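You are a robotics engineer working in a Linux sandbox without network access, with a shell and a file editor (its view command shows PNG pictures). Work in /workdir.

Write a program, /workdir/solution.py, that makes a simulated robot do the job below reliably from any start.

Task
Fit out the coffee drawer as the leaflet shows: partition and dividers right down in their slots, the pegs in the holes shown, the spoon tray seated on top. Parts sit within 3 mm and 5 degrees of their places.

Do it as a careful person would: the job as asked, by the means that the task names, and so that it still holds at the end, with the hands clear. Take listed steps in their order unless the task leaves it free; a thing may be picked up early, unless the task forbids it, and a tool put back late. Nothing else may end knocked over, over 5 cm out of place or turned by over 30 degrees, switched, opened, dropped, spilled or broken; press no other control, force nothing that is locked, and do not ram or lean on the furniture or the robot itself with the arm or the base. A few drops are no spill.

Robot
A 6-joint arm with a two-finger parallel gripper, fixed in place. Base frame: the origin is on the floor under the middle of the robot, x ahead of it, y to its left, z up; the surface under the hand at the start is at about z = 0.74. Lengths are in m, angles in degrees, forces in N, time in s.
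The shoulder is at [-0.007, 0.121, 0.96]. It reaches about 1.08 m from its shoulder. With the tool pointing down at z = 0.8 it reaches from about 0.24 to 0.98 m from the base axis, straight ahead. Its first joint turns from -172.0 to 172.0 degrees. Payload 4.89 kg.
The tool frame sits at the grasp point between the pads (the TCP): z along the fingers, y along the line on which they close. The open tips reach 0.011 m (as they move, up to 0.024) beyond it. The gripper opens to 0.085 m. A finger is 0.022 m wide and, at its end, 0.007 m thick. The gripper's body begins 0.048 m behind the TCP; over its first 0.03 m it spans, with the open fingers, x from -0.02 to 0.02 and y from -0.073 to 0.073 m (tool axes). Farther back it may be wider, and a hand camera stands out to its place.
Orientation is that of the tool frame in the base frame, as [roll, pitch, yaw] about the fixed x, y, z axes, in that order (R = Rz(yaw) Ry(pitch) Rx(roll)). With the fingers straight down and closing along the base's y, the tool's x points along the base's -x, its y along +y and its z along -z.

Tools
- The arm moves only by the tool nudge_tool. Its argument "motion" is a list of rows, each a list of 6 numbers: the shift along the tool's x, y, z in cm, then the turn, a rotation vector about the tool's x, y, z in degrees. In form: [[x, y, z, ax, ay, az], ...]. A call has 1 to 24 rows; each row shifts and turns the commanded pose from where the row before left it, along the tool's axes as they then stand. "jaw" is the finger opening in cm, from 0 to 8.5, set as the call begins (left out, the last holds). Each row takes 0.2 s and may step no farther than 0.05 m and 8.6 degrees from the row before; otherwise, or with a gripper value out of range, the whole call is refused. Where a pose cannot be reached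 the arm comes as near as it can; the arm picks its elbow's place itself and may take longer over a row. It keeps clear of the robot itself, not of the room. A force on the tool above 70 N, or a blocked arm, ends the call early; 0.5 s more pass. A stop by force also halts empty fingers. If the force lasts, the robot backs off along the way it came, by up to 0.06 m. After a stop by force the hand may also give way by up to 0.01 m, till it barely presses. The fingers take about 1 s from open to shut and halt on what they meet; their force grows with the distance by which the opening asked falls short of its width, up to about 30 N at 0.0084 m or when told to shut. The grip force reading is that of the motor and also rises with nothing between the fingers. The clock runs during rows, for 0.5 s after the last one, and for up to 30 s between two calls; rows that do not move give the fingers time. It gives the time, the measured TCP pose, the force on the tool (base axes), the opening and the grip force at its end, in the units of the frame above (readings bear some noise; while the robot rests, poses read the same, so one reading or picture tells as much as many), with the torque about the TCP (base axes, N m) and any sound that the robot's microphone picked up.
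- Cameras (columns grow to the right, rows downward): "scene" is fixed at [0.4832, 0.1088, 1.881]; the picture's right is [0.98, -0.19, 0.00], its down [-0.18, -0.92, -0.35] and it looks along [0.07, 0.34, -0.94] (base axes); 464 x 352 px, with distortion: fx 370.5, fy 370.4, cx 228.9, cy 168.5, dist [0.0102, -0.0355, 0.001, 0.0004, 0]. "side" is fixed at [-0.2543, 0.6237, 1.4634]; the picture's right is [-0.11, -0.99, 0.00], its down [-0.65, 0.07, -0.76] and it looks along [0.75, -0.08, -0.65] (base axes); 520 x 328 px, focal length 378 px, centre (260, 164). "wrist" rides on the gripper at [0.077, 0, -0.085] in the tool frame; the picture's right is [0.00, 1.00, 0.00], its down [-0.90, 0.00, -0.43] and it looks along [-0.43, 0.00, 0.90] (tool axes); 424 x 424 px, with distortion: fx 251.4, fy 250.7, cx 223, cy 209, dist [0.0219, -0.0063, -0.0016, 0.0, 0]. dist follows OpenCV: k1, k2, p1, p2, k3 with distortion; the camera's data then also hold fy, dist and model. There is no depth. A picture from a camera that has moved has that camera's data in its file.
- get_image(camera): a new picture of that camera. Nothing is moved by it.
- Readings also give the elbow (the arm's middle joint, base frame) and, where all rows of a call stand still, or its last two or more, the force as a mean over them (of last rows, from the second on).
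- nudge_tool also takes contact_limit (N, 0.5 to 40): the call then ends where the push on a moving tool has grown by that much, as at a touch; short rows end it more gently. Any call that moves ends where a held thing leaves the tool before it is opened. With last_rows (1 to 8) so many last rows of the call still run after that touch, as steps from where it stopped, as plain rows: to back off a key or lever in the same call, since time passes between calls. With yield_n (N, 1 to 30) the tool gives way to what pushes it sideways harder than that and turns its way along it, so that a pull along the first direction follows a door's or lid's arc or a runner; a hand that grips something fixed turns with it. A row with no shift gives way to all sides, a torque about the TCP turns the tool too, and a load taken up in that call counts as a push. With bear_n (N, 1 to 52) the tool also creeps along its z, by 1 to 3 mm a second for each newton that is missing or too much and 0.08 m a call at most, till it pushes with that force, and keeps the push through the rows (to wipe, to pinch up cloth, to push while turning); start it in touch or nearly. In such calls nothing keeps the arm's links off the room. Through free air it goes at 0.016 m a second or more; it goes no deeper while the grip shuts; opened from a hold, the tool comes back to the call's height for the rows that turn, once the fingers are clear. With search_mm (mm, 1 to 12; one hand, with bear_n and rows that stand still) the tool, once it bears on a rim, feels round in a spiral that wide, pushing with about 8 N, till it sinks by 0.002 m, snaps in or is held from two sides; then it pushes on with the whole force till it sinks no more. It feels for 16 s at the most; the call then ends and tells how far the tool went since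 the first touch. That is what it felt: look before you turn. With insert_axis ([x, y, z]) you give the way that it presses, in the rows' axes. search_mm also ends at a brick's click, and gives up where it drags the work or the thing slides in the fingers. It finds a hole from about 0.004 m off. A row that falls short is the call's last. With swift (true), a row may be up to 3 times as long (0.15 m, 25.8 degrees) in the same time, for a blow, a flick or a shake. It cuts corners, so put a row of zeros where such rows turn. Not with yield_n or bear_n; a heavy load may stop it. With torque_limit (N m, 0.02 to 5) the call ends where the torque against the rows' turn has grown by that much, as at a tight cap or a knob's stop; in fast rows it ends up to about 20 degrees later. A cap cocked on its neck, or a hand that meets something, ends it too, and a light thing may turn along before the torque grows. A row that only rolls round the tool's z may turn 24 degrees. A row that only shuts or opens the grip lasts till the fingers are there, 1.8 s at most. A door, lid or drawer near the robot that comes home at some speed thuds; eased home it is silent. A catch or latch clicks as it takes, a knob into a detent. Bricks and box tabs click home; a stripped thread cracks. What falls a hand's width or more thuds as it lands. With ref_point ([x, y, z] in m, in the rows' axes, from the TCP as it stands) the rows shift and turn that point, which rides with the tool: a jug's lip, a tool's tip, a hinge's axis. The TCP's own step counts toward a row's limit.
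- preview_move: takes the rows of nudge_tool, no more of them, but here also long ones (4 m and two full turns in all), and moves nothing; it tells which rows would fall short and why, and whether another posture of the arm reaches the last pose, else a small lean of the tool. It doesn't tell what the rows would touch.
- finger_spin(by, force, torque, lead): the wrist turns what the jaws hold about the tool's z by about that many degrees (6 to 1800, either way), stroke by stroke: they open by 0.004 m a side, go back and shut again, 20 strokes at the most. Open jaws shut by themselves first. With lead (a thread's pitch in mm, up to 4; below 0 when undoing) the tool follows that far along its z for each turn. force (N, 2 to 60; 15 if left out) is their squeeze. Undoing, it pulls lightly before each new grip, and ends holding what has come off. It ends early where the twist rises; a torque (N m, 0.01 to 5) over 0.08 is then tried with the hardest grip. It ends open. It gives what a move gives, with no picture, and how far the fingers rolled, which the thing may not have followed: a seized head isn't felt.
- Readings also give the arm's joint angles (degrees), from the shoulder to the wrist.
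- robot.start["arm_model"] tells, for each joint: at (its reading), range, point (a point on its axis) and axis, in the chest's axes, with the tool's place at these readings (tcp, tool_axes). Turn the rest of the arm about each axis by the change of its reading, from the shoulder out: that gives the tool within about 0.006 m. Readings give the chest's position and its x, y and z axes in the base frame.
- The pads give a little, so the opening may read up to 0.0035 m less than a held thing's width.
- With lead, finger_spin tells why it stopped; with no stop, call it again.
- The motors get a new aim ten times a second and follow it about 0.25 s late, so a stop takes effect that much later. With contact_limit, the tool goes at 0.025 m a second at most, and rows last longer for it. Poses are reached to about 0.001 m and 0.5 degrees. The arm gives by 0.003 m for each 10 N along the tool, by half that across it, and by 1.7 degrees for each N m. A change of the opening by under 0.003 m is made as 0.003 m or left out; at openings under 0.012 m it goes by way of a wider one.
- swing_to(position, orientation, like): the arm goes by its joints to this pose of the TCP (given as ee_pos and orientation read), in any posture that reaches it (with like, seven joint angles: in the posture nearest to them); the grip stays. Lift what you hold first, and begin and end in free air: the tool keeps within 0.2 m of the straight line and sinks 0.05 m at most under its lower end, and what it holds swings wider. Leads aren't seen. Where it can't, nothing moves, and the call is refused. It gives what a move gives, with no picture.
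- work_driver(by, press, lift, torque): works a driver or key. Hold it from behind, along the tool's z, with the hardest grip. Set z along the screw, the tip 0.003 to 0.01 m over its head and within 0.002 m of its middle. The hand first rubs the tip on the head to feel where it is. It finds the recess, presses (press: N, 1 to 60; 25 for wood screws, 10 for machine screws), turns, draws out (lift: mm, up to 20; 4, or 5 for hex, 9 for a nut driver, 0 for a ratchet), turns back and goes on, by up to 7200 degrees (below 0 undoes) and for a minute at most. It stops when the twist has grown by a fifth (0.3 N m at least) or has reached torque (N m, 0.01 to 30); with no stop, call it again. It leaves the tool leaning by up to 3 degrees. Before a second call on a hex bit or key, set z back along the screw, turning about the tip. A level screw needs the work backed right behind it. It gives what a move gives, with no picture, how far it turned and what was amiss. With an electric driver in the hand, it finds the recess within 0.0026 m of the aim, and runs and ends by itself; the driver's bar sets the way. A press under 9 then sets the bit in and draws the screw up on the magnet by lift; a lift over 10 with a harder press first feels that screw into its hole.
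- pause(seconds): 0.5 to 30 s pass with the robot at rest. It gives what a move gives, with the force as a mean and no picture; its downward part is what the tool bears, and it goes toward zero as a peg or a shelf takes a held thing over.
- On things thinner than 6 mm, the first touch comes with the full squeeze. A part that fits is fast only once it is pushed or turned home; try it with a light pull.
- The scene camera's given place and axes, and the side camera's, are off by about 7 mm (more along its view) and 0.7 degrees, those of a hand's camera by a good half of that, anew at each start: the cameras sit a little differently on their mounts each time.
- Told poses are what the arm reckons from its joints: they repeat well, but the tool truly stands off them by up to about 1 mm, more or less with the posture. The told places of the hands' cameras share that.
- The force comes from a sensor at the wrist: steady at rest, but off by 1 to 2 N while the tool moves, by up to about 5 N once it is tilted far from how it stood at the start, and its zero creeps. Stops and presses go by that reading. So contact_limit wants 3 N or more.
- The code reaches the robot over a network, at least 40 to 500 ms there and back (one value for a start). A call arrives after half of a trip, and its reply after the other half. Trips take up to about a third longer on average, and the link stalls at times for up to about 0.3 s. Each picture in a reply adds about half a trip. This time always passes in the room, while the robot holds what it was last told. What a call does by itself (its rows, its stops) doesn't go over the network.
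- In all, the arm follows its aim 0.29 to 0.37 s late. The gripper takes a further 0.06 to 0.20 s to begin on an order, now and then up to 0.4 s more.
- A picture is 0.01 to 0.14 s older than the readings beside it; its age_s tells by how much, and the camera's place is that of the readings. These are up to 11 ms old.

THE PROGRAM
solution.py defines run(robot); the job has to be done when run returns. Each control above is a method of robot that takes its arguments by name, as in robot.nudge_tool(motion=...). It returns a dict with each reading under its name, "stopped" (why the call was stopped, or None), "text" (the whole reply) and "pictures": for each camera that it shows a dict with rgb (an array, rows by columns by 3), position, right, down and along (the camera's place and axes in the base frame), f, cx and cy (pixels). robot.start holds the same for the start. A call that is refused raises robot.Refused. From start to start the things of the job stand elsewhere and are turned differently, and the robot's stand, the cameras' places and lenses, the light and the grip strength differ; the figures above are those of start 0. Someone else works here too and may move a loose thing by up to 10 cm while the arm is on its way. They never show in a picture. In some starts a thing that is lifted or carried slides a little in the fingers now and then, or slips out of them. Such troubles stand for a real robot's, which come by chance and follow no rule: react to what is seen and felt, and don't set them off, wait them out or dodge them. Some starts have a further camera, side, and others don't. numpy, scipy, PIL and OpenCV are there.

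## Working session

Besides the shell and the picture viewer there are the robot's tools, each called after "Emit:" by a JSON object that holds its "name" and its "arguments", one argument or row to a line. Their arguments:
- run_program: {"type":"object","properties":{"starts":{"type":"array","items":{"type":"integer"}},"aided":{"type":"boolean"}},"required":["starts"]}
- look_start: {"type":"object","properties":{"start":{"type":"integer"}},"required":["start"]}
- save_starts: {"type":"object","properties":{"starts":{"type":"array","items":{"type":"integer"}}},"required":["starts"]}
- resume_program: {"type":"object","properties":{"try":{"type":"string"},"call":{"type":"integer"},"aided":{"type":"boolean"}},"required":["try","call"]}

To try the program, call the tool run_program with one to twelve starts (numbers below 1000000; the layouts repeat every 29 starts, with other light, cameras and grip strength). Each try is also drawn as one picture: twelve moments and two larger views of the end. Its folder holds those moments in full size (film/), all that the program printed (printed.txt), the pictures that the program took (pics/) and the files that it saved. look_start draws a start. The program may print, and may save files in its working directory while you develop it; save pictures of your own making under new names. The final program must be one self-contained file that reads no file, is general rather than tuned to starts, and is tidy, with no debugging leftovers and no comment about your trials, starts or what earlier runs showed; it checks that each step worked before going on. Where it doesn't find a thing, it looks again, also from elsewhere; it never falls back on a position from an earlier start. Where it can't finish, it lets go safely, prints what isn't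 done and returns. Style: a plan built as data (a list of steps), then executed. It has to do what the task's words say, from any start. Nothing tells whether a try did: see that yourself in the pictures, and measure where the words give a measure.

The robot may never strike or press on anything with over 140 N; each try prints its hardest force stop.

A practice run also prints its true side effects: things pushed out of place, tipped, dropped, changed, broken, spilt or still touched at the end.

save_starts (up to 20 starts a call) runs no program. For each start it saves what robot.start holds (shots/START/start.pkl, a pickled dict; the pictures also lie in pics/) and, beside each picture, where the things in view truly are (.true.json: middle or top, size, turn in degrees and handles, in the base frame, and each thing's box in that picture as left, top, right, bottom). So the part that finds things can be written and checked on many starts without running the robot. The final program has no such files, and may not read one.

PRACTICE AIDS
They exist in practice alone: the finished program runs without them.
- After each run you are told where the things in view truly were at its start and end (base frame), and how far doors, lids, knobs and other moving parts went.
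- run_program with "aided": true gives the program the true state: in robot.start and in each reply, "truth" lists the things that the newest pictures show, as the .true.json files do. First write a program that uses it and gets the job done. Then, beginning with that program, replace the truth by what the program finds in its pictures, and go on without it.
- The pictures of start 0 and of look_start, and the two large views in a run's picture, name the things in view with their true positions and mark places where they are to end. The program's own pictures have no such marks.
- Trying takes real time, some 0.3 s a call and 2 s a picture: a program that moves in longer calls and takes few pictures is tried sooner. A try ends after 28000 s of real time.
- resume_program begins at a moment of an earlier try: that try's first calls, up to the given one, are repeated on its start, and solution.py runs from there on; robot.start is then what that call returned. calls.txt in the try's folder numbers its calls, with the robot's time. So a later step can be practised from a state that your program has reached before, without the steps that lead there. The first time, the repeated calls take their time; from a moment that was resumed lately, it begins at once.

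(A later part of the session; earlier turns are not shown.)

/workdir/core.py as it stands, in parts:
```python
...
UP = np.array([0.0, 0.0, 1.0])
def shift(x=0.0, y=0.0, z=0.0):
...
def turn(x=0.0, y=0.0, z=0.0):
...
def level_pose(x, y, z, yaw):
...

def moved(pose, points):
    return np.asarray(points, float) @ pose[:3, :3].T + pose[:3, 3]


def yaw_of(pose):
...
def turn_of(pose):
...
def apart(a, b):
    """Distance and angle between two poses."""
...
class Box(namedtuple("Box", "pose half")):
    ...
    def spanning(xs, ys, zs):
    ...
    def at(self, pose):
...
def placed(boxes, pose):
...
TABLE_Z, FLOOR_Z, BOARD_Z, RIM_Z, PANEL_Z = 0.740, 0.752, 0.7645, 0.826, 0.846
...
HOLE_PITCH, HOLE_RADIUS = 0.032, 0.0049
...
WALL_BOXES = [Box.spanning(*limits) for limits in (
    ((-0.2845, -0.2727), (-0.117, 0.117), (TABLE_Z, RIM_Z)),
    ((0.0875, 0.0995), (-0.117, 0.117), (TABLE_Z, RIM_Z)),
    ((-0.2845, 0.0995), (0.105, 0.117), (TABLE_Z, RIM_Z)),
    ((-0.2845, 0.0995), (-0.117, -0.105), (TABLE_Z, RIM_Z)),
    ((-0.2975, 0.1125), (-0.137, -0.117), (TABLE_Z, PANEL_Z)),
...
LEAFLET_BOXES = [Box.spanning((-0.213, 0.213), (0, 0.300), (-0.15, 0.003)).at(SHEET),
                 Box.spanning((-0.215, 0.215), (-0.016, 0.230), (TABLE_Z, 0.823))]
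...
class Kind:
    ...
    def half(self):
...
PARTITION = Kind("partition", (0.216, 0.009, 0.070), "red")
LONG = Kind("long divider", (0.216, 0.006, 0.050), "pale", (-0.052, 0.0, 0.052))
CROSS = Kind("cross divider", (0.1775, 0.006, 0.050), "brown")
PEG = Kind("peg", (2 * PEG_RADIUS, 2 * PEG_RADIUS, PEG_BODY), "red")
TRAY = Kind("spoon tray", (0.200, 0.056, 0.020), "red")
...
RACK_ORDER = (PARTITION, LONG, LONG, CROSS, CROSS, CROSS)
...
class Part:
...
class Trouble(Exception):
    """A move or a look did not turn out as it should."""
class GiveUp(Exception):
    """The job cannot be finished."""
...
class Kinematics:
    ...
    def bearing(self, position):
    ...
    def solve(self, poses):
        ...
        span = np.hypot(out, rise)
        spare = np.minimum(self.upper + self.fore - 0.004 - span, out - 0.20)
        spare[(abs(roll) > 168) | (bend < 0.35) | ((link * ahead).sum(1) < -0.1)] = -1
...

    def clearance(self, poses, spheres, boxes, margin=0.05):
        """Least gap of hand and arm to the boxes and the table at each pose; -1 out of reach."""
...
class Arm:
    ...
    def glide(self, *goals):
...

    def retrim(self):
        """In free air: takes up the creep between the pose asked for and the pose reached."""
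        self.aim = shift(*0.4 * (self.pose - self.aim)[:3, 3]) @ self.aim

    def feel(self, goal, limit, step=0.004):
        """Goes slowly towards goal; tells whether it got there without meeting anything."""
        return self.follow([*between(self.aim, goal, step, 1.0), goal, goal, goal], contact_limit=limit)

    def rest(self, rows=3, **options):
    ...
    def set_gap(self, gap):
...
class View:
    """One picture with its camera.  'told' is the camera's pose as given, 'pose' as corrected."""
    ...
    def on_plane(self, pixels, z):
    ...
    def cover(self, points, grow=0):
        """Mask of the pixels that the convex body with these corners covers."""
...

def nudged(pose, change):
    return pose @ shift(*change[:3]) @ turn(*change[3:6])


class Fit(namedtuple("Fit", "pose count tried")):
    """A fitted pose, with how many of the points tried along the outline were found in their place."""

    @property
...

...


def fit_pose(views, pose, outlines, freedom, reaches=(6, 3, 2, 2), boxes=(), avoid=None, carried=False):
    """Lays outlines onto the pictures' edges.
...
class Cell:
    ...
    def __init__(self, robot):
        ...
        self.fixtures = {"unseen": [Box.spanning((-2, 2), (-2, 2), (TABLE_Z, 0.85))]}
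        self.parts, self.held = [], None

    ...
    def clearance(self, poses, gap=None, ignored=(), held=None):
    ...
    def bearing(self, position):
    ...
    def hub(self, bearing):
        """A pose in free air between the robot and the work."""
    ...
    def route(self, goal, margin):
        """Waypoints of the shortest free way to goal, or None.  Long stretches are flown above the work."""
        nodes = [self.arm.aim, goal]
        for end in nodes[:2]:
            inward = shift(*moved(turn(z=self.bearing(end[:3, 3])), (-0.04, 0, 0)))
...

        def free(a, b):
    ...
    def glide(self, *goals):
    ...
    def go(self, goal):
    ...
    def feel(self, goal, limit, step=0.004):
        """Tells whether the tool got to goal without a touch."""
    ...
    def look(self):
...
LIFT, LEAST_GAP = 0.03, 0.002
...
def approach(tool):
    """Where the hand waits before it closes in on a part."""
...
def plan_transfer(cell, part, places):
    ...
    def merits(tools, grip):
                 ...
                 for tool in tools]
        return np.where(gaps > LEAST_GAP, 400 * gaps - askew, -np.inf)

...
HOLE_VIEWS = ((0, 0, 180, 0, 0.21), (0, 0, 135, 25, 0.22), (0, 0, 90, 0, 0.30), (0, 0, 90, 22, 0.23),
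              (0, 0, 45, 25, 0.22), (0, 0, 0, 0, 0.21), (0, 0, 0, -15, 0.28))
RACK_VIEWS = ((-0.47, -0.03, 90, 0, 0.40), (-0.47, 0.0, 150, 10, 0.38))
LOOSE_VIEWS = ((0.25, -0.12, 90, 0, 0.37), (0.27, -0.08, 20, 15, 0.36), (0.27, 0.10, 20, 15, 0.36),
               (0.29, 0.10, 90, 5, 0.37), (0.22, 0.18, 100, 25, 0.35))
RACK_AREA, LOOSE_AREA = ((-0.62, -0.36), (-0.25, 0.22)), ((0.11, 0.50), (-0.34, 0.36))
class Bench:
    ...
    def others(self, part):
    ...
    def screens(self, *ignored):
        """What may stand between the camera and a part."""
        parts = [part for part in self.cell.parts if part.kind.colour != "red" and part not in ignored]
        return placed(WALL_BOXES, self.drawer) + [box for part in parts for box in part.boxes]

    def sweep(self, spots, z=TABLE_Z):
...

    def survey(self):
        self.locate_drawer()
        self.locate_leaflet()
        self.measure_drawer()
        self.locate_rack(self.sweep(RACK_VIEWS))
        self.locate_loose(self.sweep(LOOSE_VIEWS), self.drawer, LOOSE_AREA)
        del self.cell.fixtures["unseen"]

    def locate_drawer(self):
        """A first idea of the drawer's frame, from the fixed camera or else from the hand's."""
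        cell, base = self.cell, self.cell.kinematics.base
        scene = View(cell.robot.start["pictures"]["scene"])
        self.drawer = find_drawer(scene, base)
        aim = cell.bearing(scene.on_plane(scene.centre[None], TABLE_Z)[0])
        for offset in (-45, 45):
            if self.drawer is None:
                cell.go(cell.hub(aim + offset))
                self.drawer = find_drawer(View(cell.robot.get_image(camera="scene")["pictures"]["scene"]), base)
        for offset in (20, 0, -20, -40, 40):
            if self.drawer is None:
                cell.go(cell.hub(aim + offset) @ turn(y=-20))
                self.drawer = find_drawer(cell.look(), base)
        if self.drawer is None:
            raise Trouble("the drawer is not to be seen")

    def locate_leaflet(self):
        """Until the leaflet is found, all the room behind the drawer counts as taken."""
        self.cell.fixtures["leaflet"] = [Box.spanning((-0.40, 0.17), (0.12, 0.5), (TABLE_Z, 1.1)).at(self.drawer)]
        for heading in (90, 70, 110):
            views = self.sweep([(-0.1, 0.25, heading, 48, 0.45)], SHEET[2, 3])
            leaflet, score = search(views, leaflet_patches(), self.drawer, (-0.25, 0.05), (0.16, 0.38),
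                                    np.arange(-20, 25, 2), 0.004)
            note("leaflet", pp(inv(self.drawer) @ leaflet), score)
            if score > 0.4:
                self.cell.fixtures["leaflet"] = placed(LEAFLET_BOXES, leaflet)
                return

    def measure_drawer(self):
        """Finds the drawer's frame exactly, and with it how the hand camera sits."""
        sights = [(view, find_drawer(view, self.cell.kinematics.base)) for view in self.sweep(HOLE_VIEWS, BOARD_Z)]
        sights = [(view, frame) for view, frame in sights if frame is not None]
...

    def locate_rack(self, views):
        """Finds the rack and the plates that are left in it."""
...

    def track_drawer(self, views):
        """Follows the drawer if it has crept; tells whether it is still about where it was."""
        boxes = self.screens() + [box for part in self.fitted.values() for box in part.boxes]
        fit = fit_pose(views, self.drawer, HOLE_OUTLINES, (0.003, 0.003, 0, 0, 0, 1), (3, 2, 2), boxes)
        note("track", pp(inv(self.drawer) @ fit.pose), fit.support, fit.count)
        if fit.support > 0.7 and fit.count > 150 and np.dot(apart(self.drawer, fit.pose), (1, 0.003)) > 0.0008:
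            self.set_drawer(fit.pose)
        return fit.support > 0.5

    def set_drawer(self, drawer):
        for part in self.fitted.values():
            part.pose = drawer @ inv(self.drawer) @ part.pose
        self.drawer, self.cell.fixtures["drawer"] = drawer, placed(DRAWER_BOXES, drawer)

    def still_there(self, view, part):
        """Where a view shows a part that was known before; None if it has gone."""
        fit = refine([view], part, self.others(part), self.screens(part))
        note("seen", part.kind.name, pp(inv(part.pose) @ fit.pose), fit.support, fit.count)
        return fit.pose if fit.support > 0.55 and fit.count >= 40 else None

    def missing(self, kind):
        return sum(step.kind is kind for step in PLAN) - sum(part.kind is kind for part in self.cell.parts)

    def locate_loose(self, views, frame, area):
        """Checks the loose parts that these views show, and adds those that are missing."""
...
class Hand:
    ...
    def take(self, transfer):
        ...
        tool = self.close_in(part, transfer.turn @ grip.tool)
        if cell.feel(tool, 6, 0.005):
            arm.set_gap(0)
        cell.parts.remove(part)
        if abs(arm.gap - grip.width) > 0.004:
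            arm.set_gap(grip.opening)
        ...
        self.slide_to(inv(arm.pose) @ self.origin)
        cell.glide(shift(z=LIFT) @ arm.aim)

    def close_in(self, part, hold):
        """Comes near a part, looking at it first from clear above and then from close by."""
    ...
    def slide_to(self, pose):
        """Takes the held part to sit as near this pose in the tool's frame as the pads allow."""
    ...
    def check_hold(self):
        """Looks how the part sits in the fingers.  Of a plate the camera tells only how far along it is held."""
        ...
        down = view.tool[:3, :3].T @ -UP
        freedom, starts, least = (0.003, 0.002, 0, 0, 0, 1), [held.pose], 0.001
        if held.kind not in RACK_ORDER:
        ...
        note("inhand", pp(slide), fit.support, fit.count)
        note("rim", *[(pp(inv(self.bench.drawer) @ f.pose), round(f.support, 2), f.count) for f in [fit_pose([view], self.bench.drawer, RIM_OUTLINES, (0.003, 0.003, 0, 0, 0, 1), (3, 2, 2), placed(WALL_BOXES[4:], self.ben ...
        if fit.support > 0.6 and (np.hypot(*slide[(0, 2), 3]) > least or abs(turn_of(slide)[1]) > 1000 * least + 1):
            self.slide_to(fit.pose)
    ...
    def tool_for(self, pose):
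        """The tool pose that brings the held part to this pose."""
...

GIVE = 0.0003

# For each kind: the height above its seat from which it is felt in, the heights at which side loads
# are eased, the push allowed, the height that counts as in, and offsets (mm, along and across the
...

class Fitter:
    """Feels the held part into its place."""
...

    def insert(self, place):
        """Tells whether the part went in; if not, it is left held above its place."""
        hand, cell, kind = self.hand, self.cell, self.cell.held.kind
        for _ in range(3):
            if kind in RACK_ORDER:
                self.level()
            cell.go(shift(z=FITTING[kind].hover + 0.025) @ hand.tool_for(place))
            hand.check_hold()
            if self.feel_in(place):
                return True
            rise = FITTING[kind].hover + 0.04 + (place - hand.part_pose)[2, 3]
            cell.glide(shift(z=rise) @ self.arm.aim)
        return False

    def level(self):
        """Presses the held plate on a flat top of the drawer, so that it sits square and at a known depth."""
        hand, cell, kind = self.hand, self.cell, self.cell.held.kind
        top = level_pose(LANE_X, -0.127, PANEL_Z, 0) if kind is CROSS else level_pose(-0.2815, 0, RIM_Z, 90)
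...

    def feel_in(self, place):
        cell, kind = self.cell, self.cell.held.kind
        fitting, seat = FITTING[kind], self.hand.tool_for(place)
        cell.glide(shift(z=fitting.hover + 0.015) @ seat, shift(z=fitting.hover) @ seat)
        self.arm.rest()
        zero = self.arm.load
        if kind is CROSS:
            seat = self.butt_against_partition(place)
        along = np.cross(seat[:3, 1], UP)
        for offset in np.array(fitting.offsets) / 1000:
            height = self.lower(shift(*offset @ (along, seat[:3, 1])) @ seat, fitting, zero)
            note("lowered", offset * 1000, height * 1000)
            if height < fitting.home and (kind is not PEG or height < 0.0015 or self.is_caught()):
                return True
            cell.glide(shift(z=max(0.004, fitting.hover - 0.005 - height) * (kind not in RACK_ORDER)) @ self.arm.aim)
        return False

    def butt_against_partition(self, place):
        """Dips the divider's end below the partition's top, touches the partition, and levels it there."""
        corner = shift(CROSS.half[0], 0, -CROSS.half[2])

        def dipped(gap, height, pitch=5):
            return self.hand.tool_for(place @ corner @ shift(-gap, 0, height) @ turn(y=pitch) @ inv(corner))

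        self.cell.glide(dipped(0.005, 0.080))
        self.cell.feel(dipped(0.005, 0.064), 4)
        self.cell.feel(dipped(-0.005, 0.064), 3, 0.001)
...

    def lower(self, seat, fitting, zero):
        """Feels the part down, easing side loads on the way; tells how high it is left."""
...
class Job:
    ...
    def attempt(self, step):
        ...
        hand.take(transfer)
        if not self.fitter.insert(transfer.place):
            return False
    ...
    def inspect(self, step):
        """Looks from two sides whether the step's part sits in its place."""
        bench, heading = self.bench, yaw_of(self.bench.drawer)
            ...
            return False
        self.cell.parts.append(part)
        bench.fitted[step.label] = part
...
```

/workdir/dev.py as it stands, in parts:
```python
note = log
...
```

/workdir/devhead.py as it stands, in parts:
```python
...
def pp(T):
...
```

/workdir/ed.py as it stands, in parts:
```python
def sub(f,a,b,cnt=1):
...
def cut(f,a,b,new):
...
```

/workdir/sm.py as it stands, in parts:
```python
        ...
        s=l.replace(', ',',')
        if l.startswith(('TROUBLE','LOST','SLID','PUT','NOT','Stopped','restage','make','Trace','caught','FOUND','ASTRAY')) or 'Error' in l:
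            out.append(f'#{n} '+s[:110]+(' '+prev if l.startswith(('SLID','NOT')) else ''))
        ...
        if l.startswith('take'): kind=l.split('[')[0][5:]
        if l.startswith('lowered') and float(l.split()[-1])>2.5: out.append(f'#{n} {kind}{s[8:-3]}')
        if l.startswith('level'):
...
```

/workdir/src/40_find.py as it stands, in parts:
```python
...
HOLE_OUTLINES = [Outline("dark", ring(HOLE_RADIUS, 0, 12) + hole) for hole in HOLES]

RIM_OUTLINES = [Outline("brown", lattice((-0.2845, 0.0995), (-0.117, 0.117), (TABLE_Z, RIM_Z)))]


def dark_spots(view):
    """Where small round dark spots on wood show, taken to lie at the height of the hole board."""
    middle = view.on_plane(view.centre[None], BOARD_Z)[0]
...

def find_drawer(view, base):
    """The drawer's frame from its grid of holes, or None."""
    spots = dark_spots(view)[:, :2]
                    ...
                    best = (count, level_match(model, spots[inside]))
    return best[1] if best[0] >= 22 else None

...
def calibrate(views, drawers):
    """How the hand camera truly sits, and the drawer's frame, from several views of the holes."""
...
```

View /workdir/v/a.png

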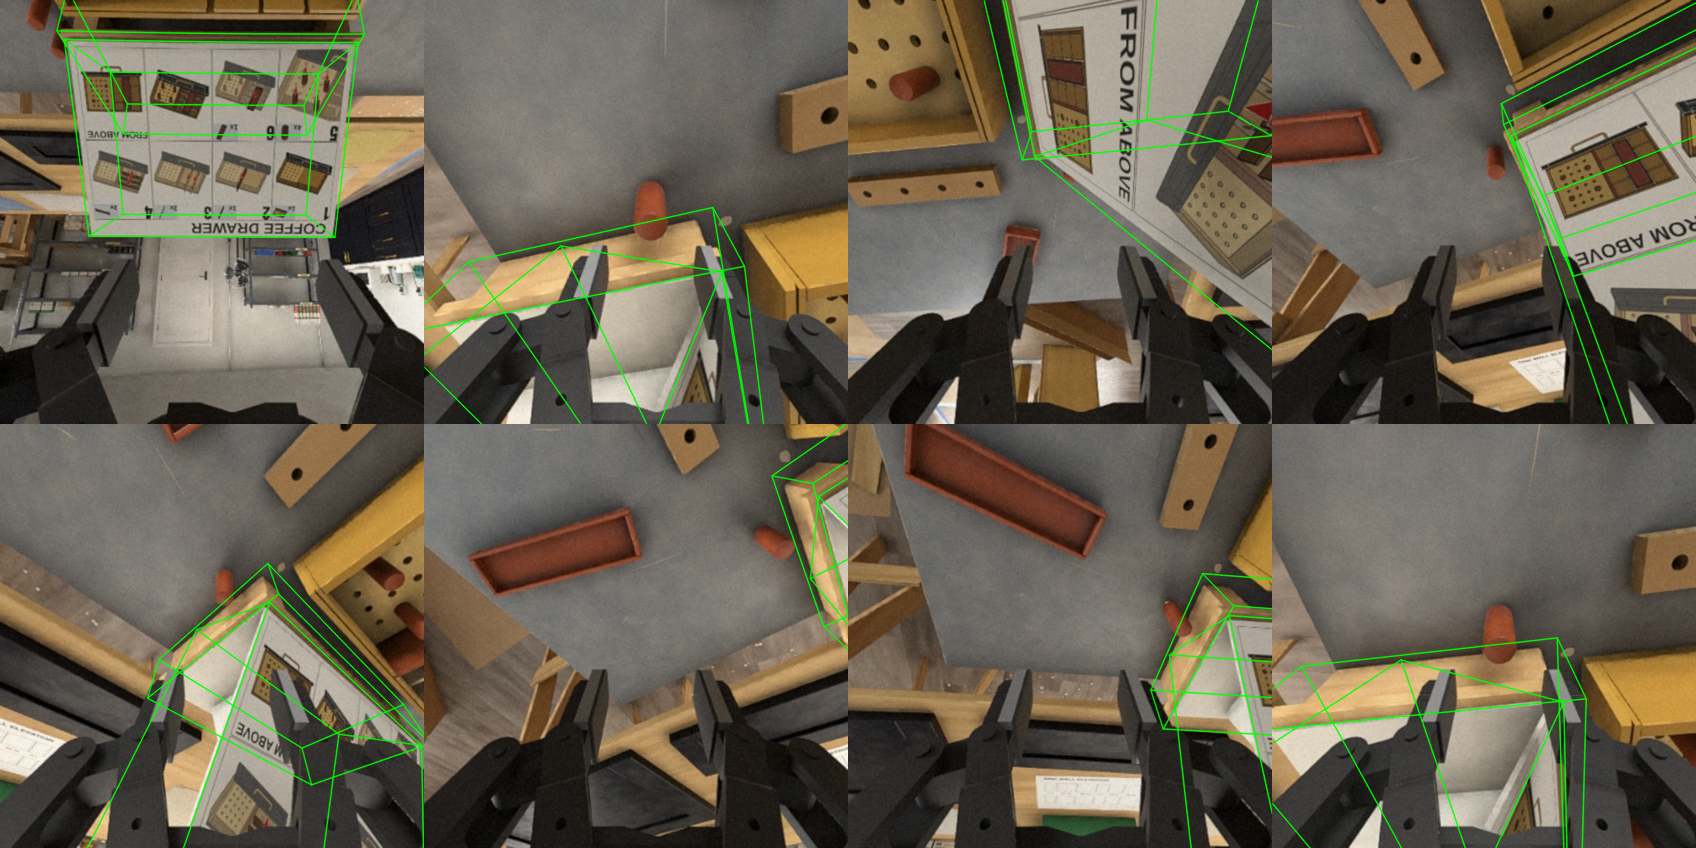

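```bash
cd /workdir && python3 - <<'E'
from ed import *
# arm
cut('20_arm.py','    def retrim','    def feel','''    def retrim(self):
        """In free air: takes up the creep between the pose asked for and the pose reached."""
        step = inv(self.aim) @ self.pose
        creep, noise = np.r_[step[:3, 3], turn_of(step)], np.repeat((0.0005, 0.2), 3)
        self.aim = nudged(self.aim, creep - np.clip(0.6 * creep, -noise, noise))

''')
sub('20_arm.py','out - 0.20)','out - 0.235)')
cut('30_view.py','def nudged','class Fit','')
sub('10_model.py','def moved(pose','''def nudged(pose, change):
    return pose @ shift(*change[:3]) @ turn(*change[3:6])


def moved(pose''')
sub('50_cell.py','''        nodes = [self.arm.aim, goal]
''','''        nodes = [self.arm.aim, goal, self.hub((self.bearing(self.arm.aim[:3, 3]) + self.bearing(goal[:3, 3])) / 2)]
''')
# drawer
sub('40_find.py','''def find_drawer(view, base):
    """The drawer's frame from its grid of holes, or None."""''','''def find_drawer(view, base, least):
    """The drawer's frame from at least so many of its holes, or None.  With few it may be a row off."""''')
sub('40_find.py','best[0] >= 22','best[0] >= least')
cut('40_find.py','RIM_OUTLINES =','\ndef dark_spots','')
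cut('60_survey.py','    def survey','    def locate_rack','''    def survey(self):
        """Until the leaflet is found, all the room behind the drawer counts as taken."""
        cell = self.cell
        self.drawer = self.sight_drawer()
        cell.fixtures["leaflet"] = [Box.spanning((-0.40, 0.17), (0.13, 0.5), (TABLE_Z, 1.1)).at(self.drawer)]
        self.measure_drawer()
        self.locate_leaflet()
        self.locate_rack(self.sweep(RACK_VIEWS))
        self.locate_loose(self.sweep(LOOSE_VIEWS), self.drawer, LOOSE_AREA)
        del cell.fixtures["unseen"]

    def sight_drawer(self):
        """A first idea of the drawer's frame, from the fixed camera or else from the hand's."""
        cell, base = self.cell, self.cell.kinematics.base
        scene = View(cell.robot.start["pictures"]["scene"])
        drawer = find_drawer(scene, base, 20)
        aim = cell.bearing(scene.on_plane(scene.centre[None], TABLE_Z)[0])
        for offset in (-40, 40):
            if drawer is None:
                cell.go(cell.hub(aim + offset))
                drawer = find_drawer(View(cell.robot.get_image(camera="scene")["pictures"]["scene"]), base, 16)
        for offset in (0, 15, -15, 30, -30, 45):
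            if drawer is None:
                cell.go(shift(z=0.08) @ cell.hub(aim + offset) @ shift(x=-0.12) @ turn(y=-10))
                drawer = find_drawer(cell.look(), base, 16)
        if drawer is None:
            raise GiveUp("the drawer is not to be seen")
        return drawer

    def measure_drawer(self):
        """Finds the drawer's frame exactly, and with it how the hand camera sits."""
        for _ in range(3):
            sights = [(view, find_drawer(view, self.cell.kinematics.base, 22))
                      for view in self.sweep(HOLE_VIEWS, BOARD_Z)]
            sights = [(view, frame) for view, frame in sights if frame is not None]
            if sights:
                self.drawer = min((frame for _, frame in sights),
                                  key=lambda frame: sum(apart(frame, other)[0] for _, other in sights))
                sights = [(view, frame) for view, frame in sights if apart(frame, self.drawer)[0] < HOLE_PITCH * 0.6]
            if len(sights) >= 4:
                self.cell.correction, drawer, error = calibrate(*zip(*sights))
                note("cal", len(sights), pp(self.cell.correction), pp(drawer), error)
                return self.set_drawer(level_pose(*drawer[:2, 3], 0, yaw_of(drawer)))
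        raise GiveUp("the drawer's holes are not to be seen")

    def locate_leaflet(self):
        for heading in (90, 70, 110):
            leaflet = find_leaflet(self.sweep([(-0.1, 0.25, heading, 48, 0.45)], 0.95), self.drawer)
            if leaflet is not None:
                self.cell.fixtures["leaflet"] = placed(LEAFLET_BOXES, leaflet)
                return

''')
cut('60_survey.py','    def track_drawer','    def set_drawer','''    def track_drawer(self, views):
        """Follows the drawer if it has moved."""
        boxes = self.screens() + [box for part in self.fitted.values() for box in part.boxes]
        fit = fit_pose(views, self.drawer, HOLE_OUTLINES, (0.003, 0.003, 0, 0, 0, 1), (4, 2, 2), boxes)
        note("track", pp(inv(self.drawer) @ fit.pose), fit.support, fit.count)
        if fit.support < 0.6 or np.dot(apart(self.drawer, fit.pose), (1, 0.002)) > 0.0018:
            self.relocate_drawer()

    def relocate_drawer(self):
        base, held = self.cell.kinematics.base, self.cell.held
        views = self.sweep(HOLE_VIEWS[::2], BOARD_Z)
        for view in views if held else ():
            view.free[view.cover(moved(view.tool @ held.pose, held.outline), 4)] = 0
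        starts = [self.drawer] + [find_drawer(view, base, 16) for view in views]
        fit = max((fit_pose(views, start, HOLE_OUTLINES, (0.003, 0.003, 0, 0, 0, 1), (6, 3, 2, 2),
                            placed(WALL_BOXES, start)) for start in starts if start is not None),
                  key=lambda fit: fit.merit)
        note("RELOCATE", pp(inv(self.drawer) @ fit.pose), fit.support, fit.count)
        if fit.support > 0.5 and fit.count > 150:
            self.set_drawer(fit.pose)

''')
sub('60_survey.py','''        return placed(WALL_BOXES, self.drawer) + [box''','''        return placed(WALL_BOXES, self.drawer) + self.cell.fixtures["leaflet"] + [box''')
# hand
sub('65_hand.py','''        if cell.feel(tool, 6, 0.005):
            arm.set_gap(0)
        cell.parts.remove(part)
''','''        if not cell.feel(tool, 6, 0.005):
            cell.shunned.append(tool)
            cell.glide(approach(tool))
            raise Trouble(f"the hand met something on its way to the {part.kind.name}")
        arm.set_gap(0)
        cell.parts.remove(part)
''')
sub('65_hand.py','''        cell.glide(shift(z=LIFT) @ arm.aim)

    def close_in''','''        self.lift_clear()

    def lift_clear(self):
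        """Raises the hand straight up until what it holds is out of any slot."""
        poses = np.array([shift(z=rise) @ self.arm.aim for rise in np.arange(LIFT, 0.11, 0.01)])
        self.cell.glide(poses[(self.cell.clearance(poses) > LEAST_GAP).argmax()])

    def close_in''')
sub('65_hand.py','(0.003, 0.002, 0, 0, 0, 1), [held.pose], 0.001','(0.003, 0.002, 0, 0, 0, 1), [held.pose], 0.002')
cut('65_hand.py','        note("rim"','        if fit.support > 0.6 and','')
sub('65_hand.py','> 1000 * least + 1):','> 4):')
sub('50_cell.py','self.parts, self.held = [], None','self.parts, self.held, self.shunned = [], None, []')
sub('55_grasp.py','''        return np.where(gaps''','''        gaps[[any(np.dot(apart(tool, other), (1, 0.001)) < 0.03 for other in cell.shunned) for tool in tools]] = 0
        return np.where(gaps''')
cut('65_hand.py','# For each kind: the height','class Fitter','''# The heights above its seat from which a part is felt in, and those at which side loads are eased.
FUNNEL = (0.082, 0.071, 0.069, 0.067, 0.065, 0.062, 0.054, 0.030)
STAGES = {PARTITION: FUNNEL, LONG: FUNNEL, CROSS: (0.084, 0.058, 0.043, 0.028, 0.018), PEG: (0.020,), TRAY: (0.026,)}


''')
cut('65_hand.py','    def insert(self','    def level(','''    def insert(self, place):
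        """Tells whether the part went to this place in the drawer; if not, it is left held above it."""
        hand, cell, kind = self.hand, self.cell, self.cell.held.kind
        for attempt in range(3):
            if attempt == 2:
                hand.bench.relocate_drawer()
            if kind in RACK_ORDER:
                self.level()
            goal = hand.bench.drawer @ place
            cell.go(shift(z=STAGES[kind][0] + 0.022) @ hand.tool_for(goal))
            hand.check_hold()
            if self.feel_in(goal):
                return True
            cell.glide(shift(z=STAGES[kind][0] + 0.04 + (goal - hand.part_pose)[2, 3]) @ self.arm.aim)
        return False

''')
cut('65_hand.py','    def feel_in','    def butt_against','''    def feel_in(self, place):
        arm, kind = self.arm, self.cell.held.kind
        (hover, *stages), seat = STAGES[kind], self.hand.tool_for(place)
        self.cell.glide(shift(z=hover + 0.016) @ seat)
        arm.retrim()
        if not self.cell.feel(shift(z=hover) @ seat, 6):
            return False
        zero = arm.load
        if kind is CROSS:
            seat = self.butt_against_partition(place)
        for stage in stages:
            seat, arrived = self.ease_to(seat, stage, zero)
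            if not arrived:
                self.hand.slide_to(inv(seat) @ place)
                return False
        self.cell.feel(shift(z=-0.008) @ seat, 12 if stages else 5)
        note("lowered", [0, 0], (arm.pose - seat)[2, 3] * 1000)
        if (arm.pose - seat)[2, 3] < HOME or stages:
            return (arm.pose - seat)[2, 3] < HOME
        arm.rest(2, bear_n=10, search_mm=7, insert_axis=[float(value) for value in -arm.aim[2, :3]])
        note("SEARCH", pp(inv(seat) @ arm.pose), arm.reading["stopped"])
        if "left the tool" in str(arm.reading["stopped"]):
            raise Trouble(arm.reading["stopped"])
        return (arm.pose - seat)[2, 3] < HOME or "it sank" in str(arm.reading["stopped"])

''')
cut('65_hand.py','    def lower(',None,'''    def ease_to(self, seat, height, zero):
        """Lowers a plate to this height, giving way to side loads: the eased seat, and whether it got there."""
        for _ in range(4):
            arrived = self.cell.feel(shift(z=height) @ seat, 6)
            load = self.arm.load - zero
            note("  stage", height, arrived, round((self.arm.pose - seat)[2, 3] * 1000, 1), (seat[:3, :3].T @ load[:3]).round(1), (seat[:3, :3].T @ load[3:]).round(2))
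            side = load[:3] * (1, 1, 0)
            if norm(side) < 1.4 and abs(load[5]) < 0.1:
                break
            give = GIVE * side * (1 + 1 / max(norm(side), 1))
            seat = shift(*seat[:3, 3] + give) @ turn(z=3 * load[5]) @ shift(*-seat[:3, 3]) @ seat
        return seat, arrived and load[2] < 4
''')
sub('65_hand.py','GIVE = 0.0003','GIVE, HOME = 0.0003, 0.003')
# job
sub('70_job.py','self.fitter.insert(transfer.place)','self.fitter.insert(inv(bench.drawer) @ transfer.place)')
cut('70_job.py','        """Looks from two sides','        self.cell.parts.append(part)','''        """Looks from three sides whether the step's part sits in its place."""
        bench = self.bench
        x, y, z = moved(step.place, step.kind.half[2] * UP)
        views = bench.sweep([(x, y, heading, 22, 0.24) for heading in (175, 90, 5)], z)
        bench.track_drawer(views)
        part = Part(step.kind, bench.drawer @ step.place)
        fit = refine(views, part, bench.others(part), bench.screens(), (0.002, 0.002, 0.004, 1, 1, 1), (4, 2, 2))
        error = inv(part.pose) @ fit.pose
        note("verify", step.label, pp(error), fit.support, fit.count)
        if fit.support < 0.5 or norm(error[:2, 3]) > 0.005 or error[2, 3] > 0.003:
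            note("NOT SEATED")
            return False
''')
E
sed -i "s/'FOUND','ASTRAY')/'FOUND','ASTRAY','SEARCH','RELOC')/; s/if l.startswith('lowered') and/if l.startswith('  stage') and 'False' in l: out.append(f'#{n} {kind}'+s[7:60])\n        if l.startswith('lowered') and/" sm.py; python3 build.py devhead.py dev.py && python3 -m pyflakes core.py 2>&1 | grep -v "'note'\|'pp'"; grep -n "unseen" core.py
```

```text
python3.13: No module named pyflakes
875:        self.fixtures = {"unseen": [Box.spanning((-2, 2), (-2, 2), (TABLE_Z, 0.85))]}
1096:        del cell.fixtures["unseen"]
```

```bash
cd /workdir; ls; wc -l src/*.py
```

```text
a1.py
a2.py
a3.py
a4.py
a5.py
a6.py
a7.py
a8.py
body.py
build.py
cam.py
col.py
col2.py
core.py
dev.py
devhead.py
ed.py
geo1.py
geo2.py
geo3.py
geo4.py
ih.py
lg.py
lib0.py
mont.py
off.py
pics
runs
shots
sm.py
solution.py
src
src_v1
src_v2
start0
t1.py
t2.py
t3.py
t4.py
t5.py
t6.py
tab.py
up.py
v
x0.pkl
x0f.pkl
x1.py
x1f.pkl
x3f.pkl
x_drift.py
x_ends.py
x_ins.py
x_move.py
x_plate.py
x_survey.py
  226 src/10_model.py
  175 src/20_arm.py
  220 src/30_view.py
  237 src/40_find.py
  118 src/50_cell.py
   75 src/55_grasp.py
  177 src/60_survey.py
  210 src/65_hand.py
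  145 src/70_job.py
 1583 total
```

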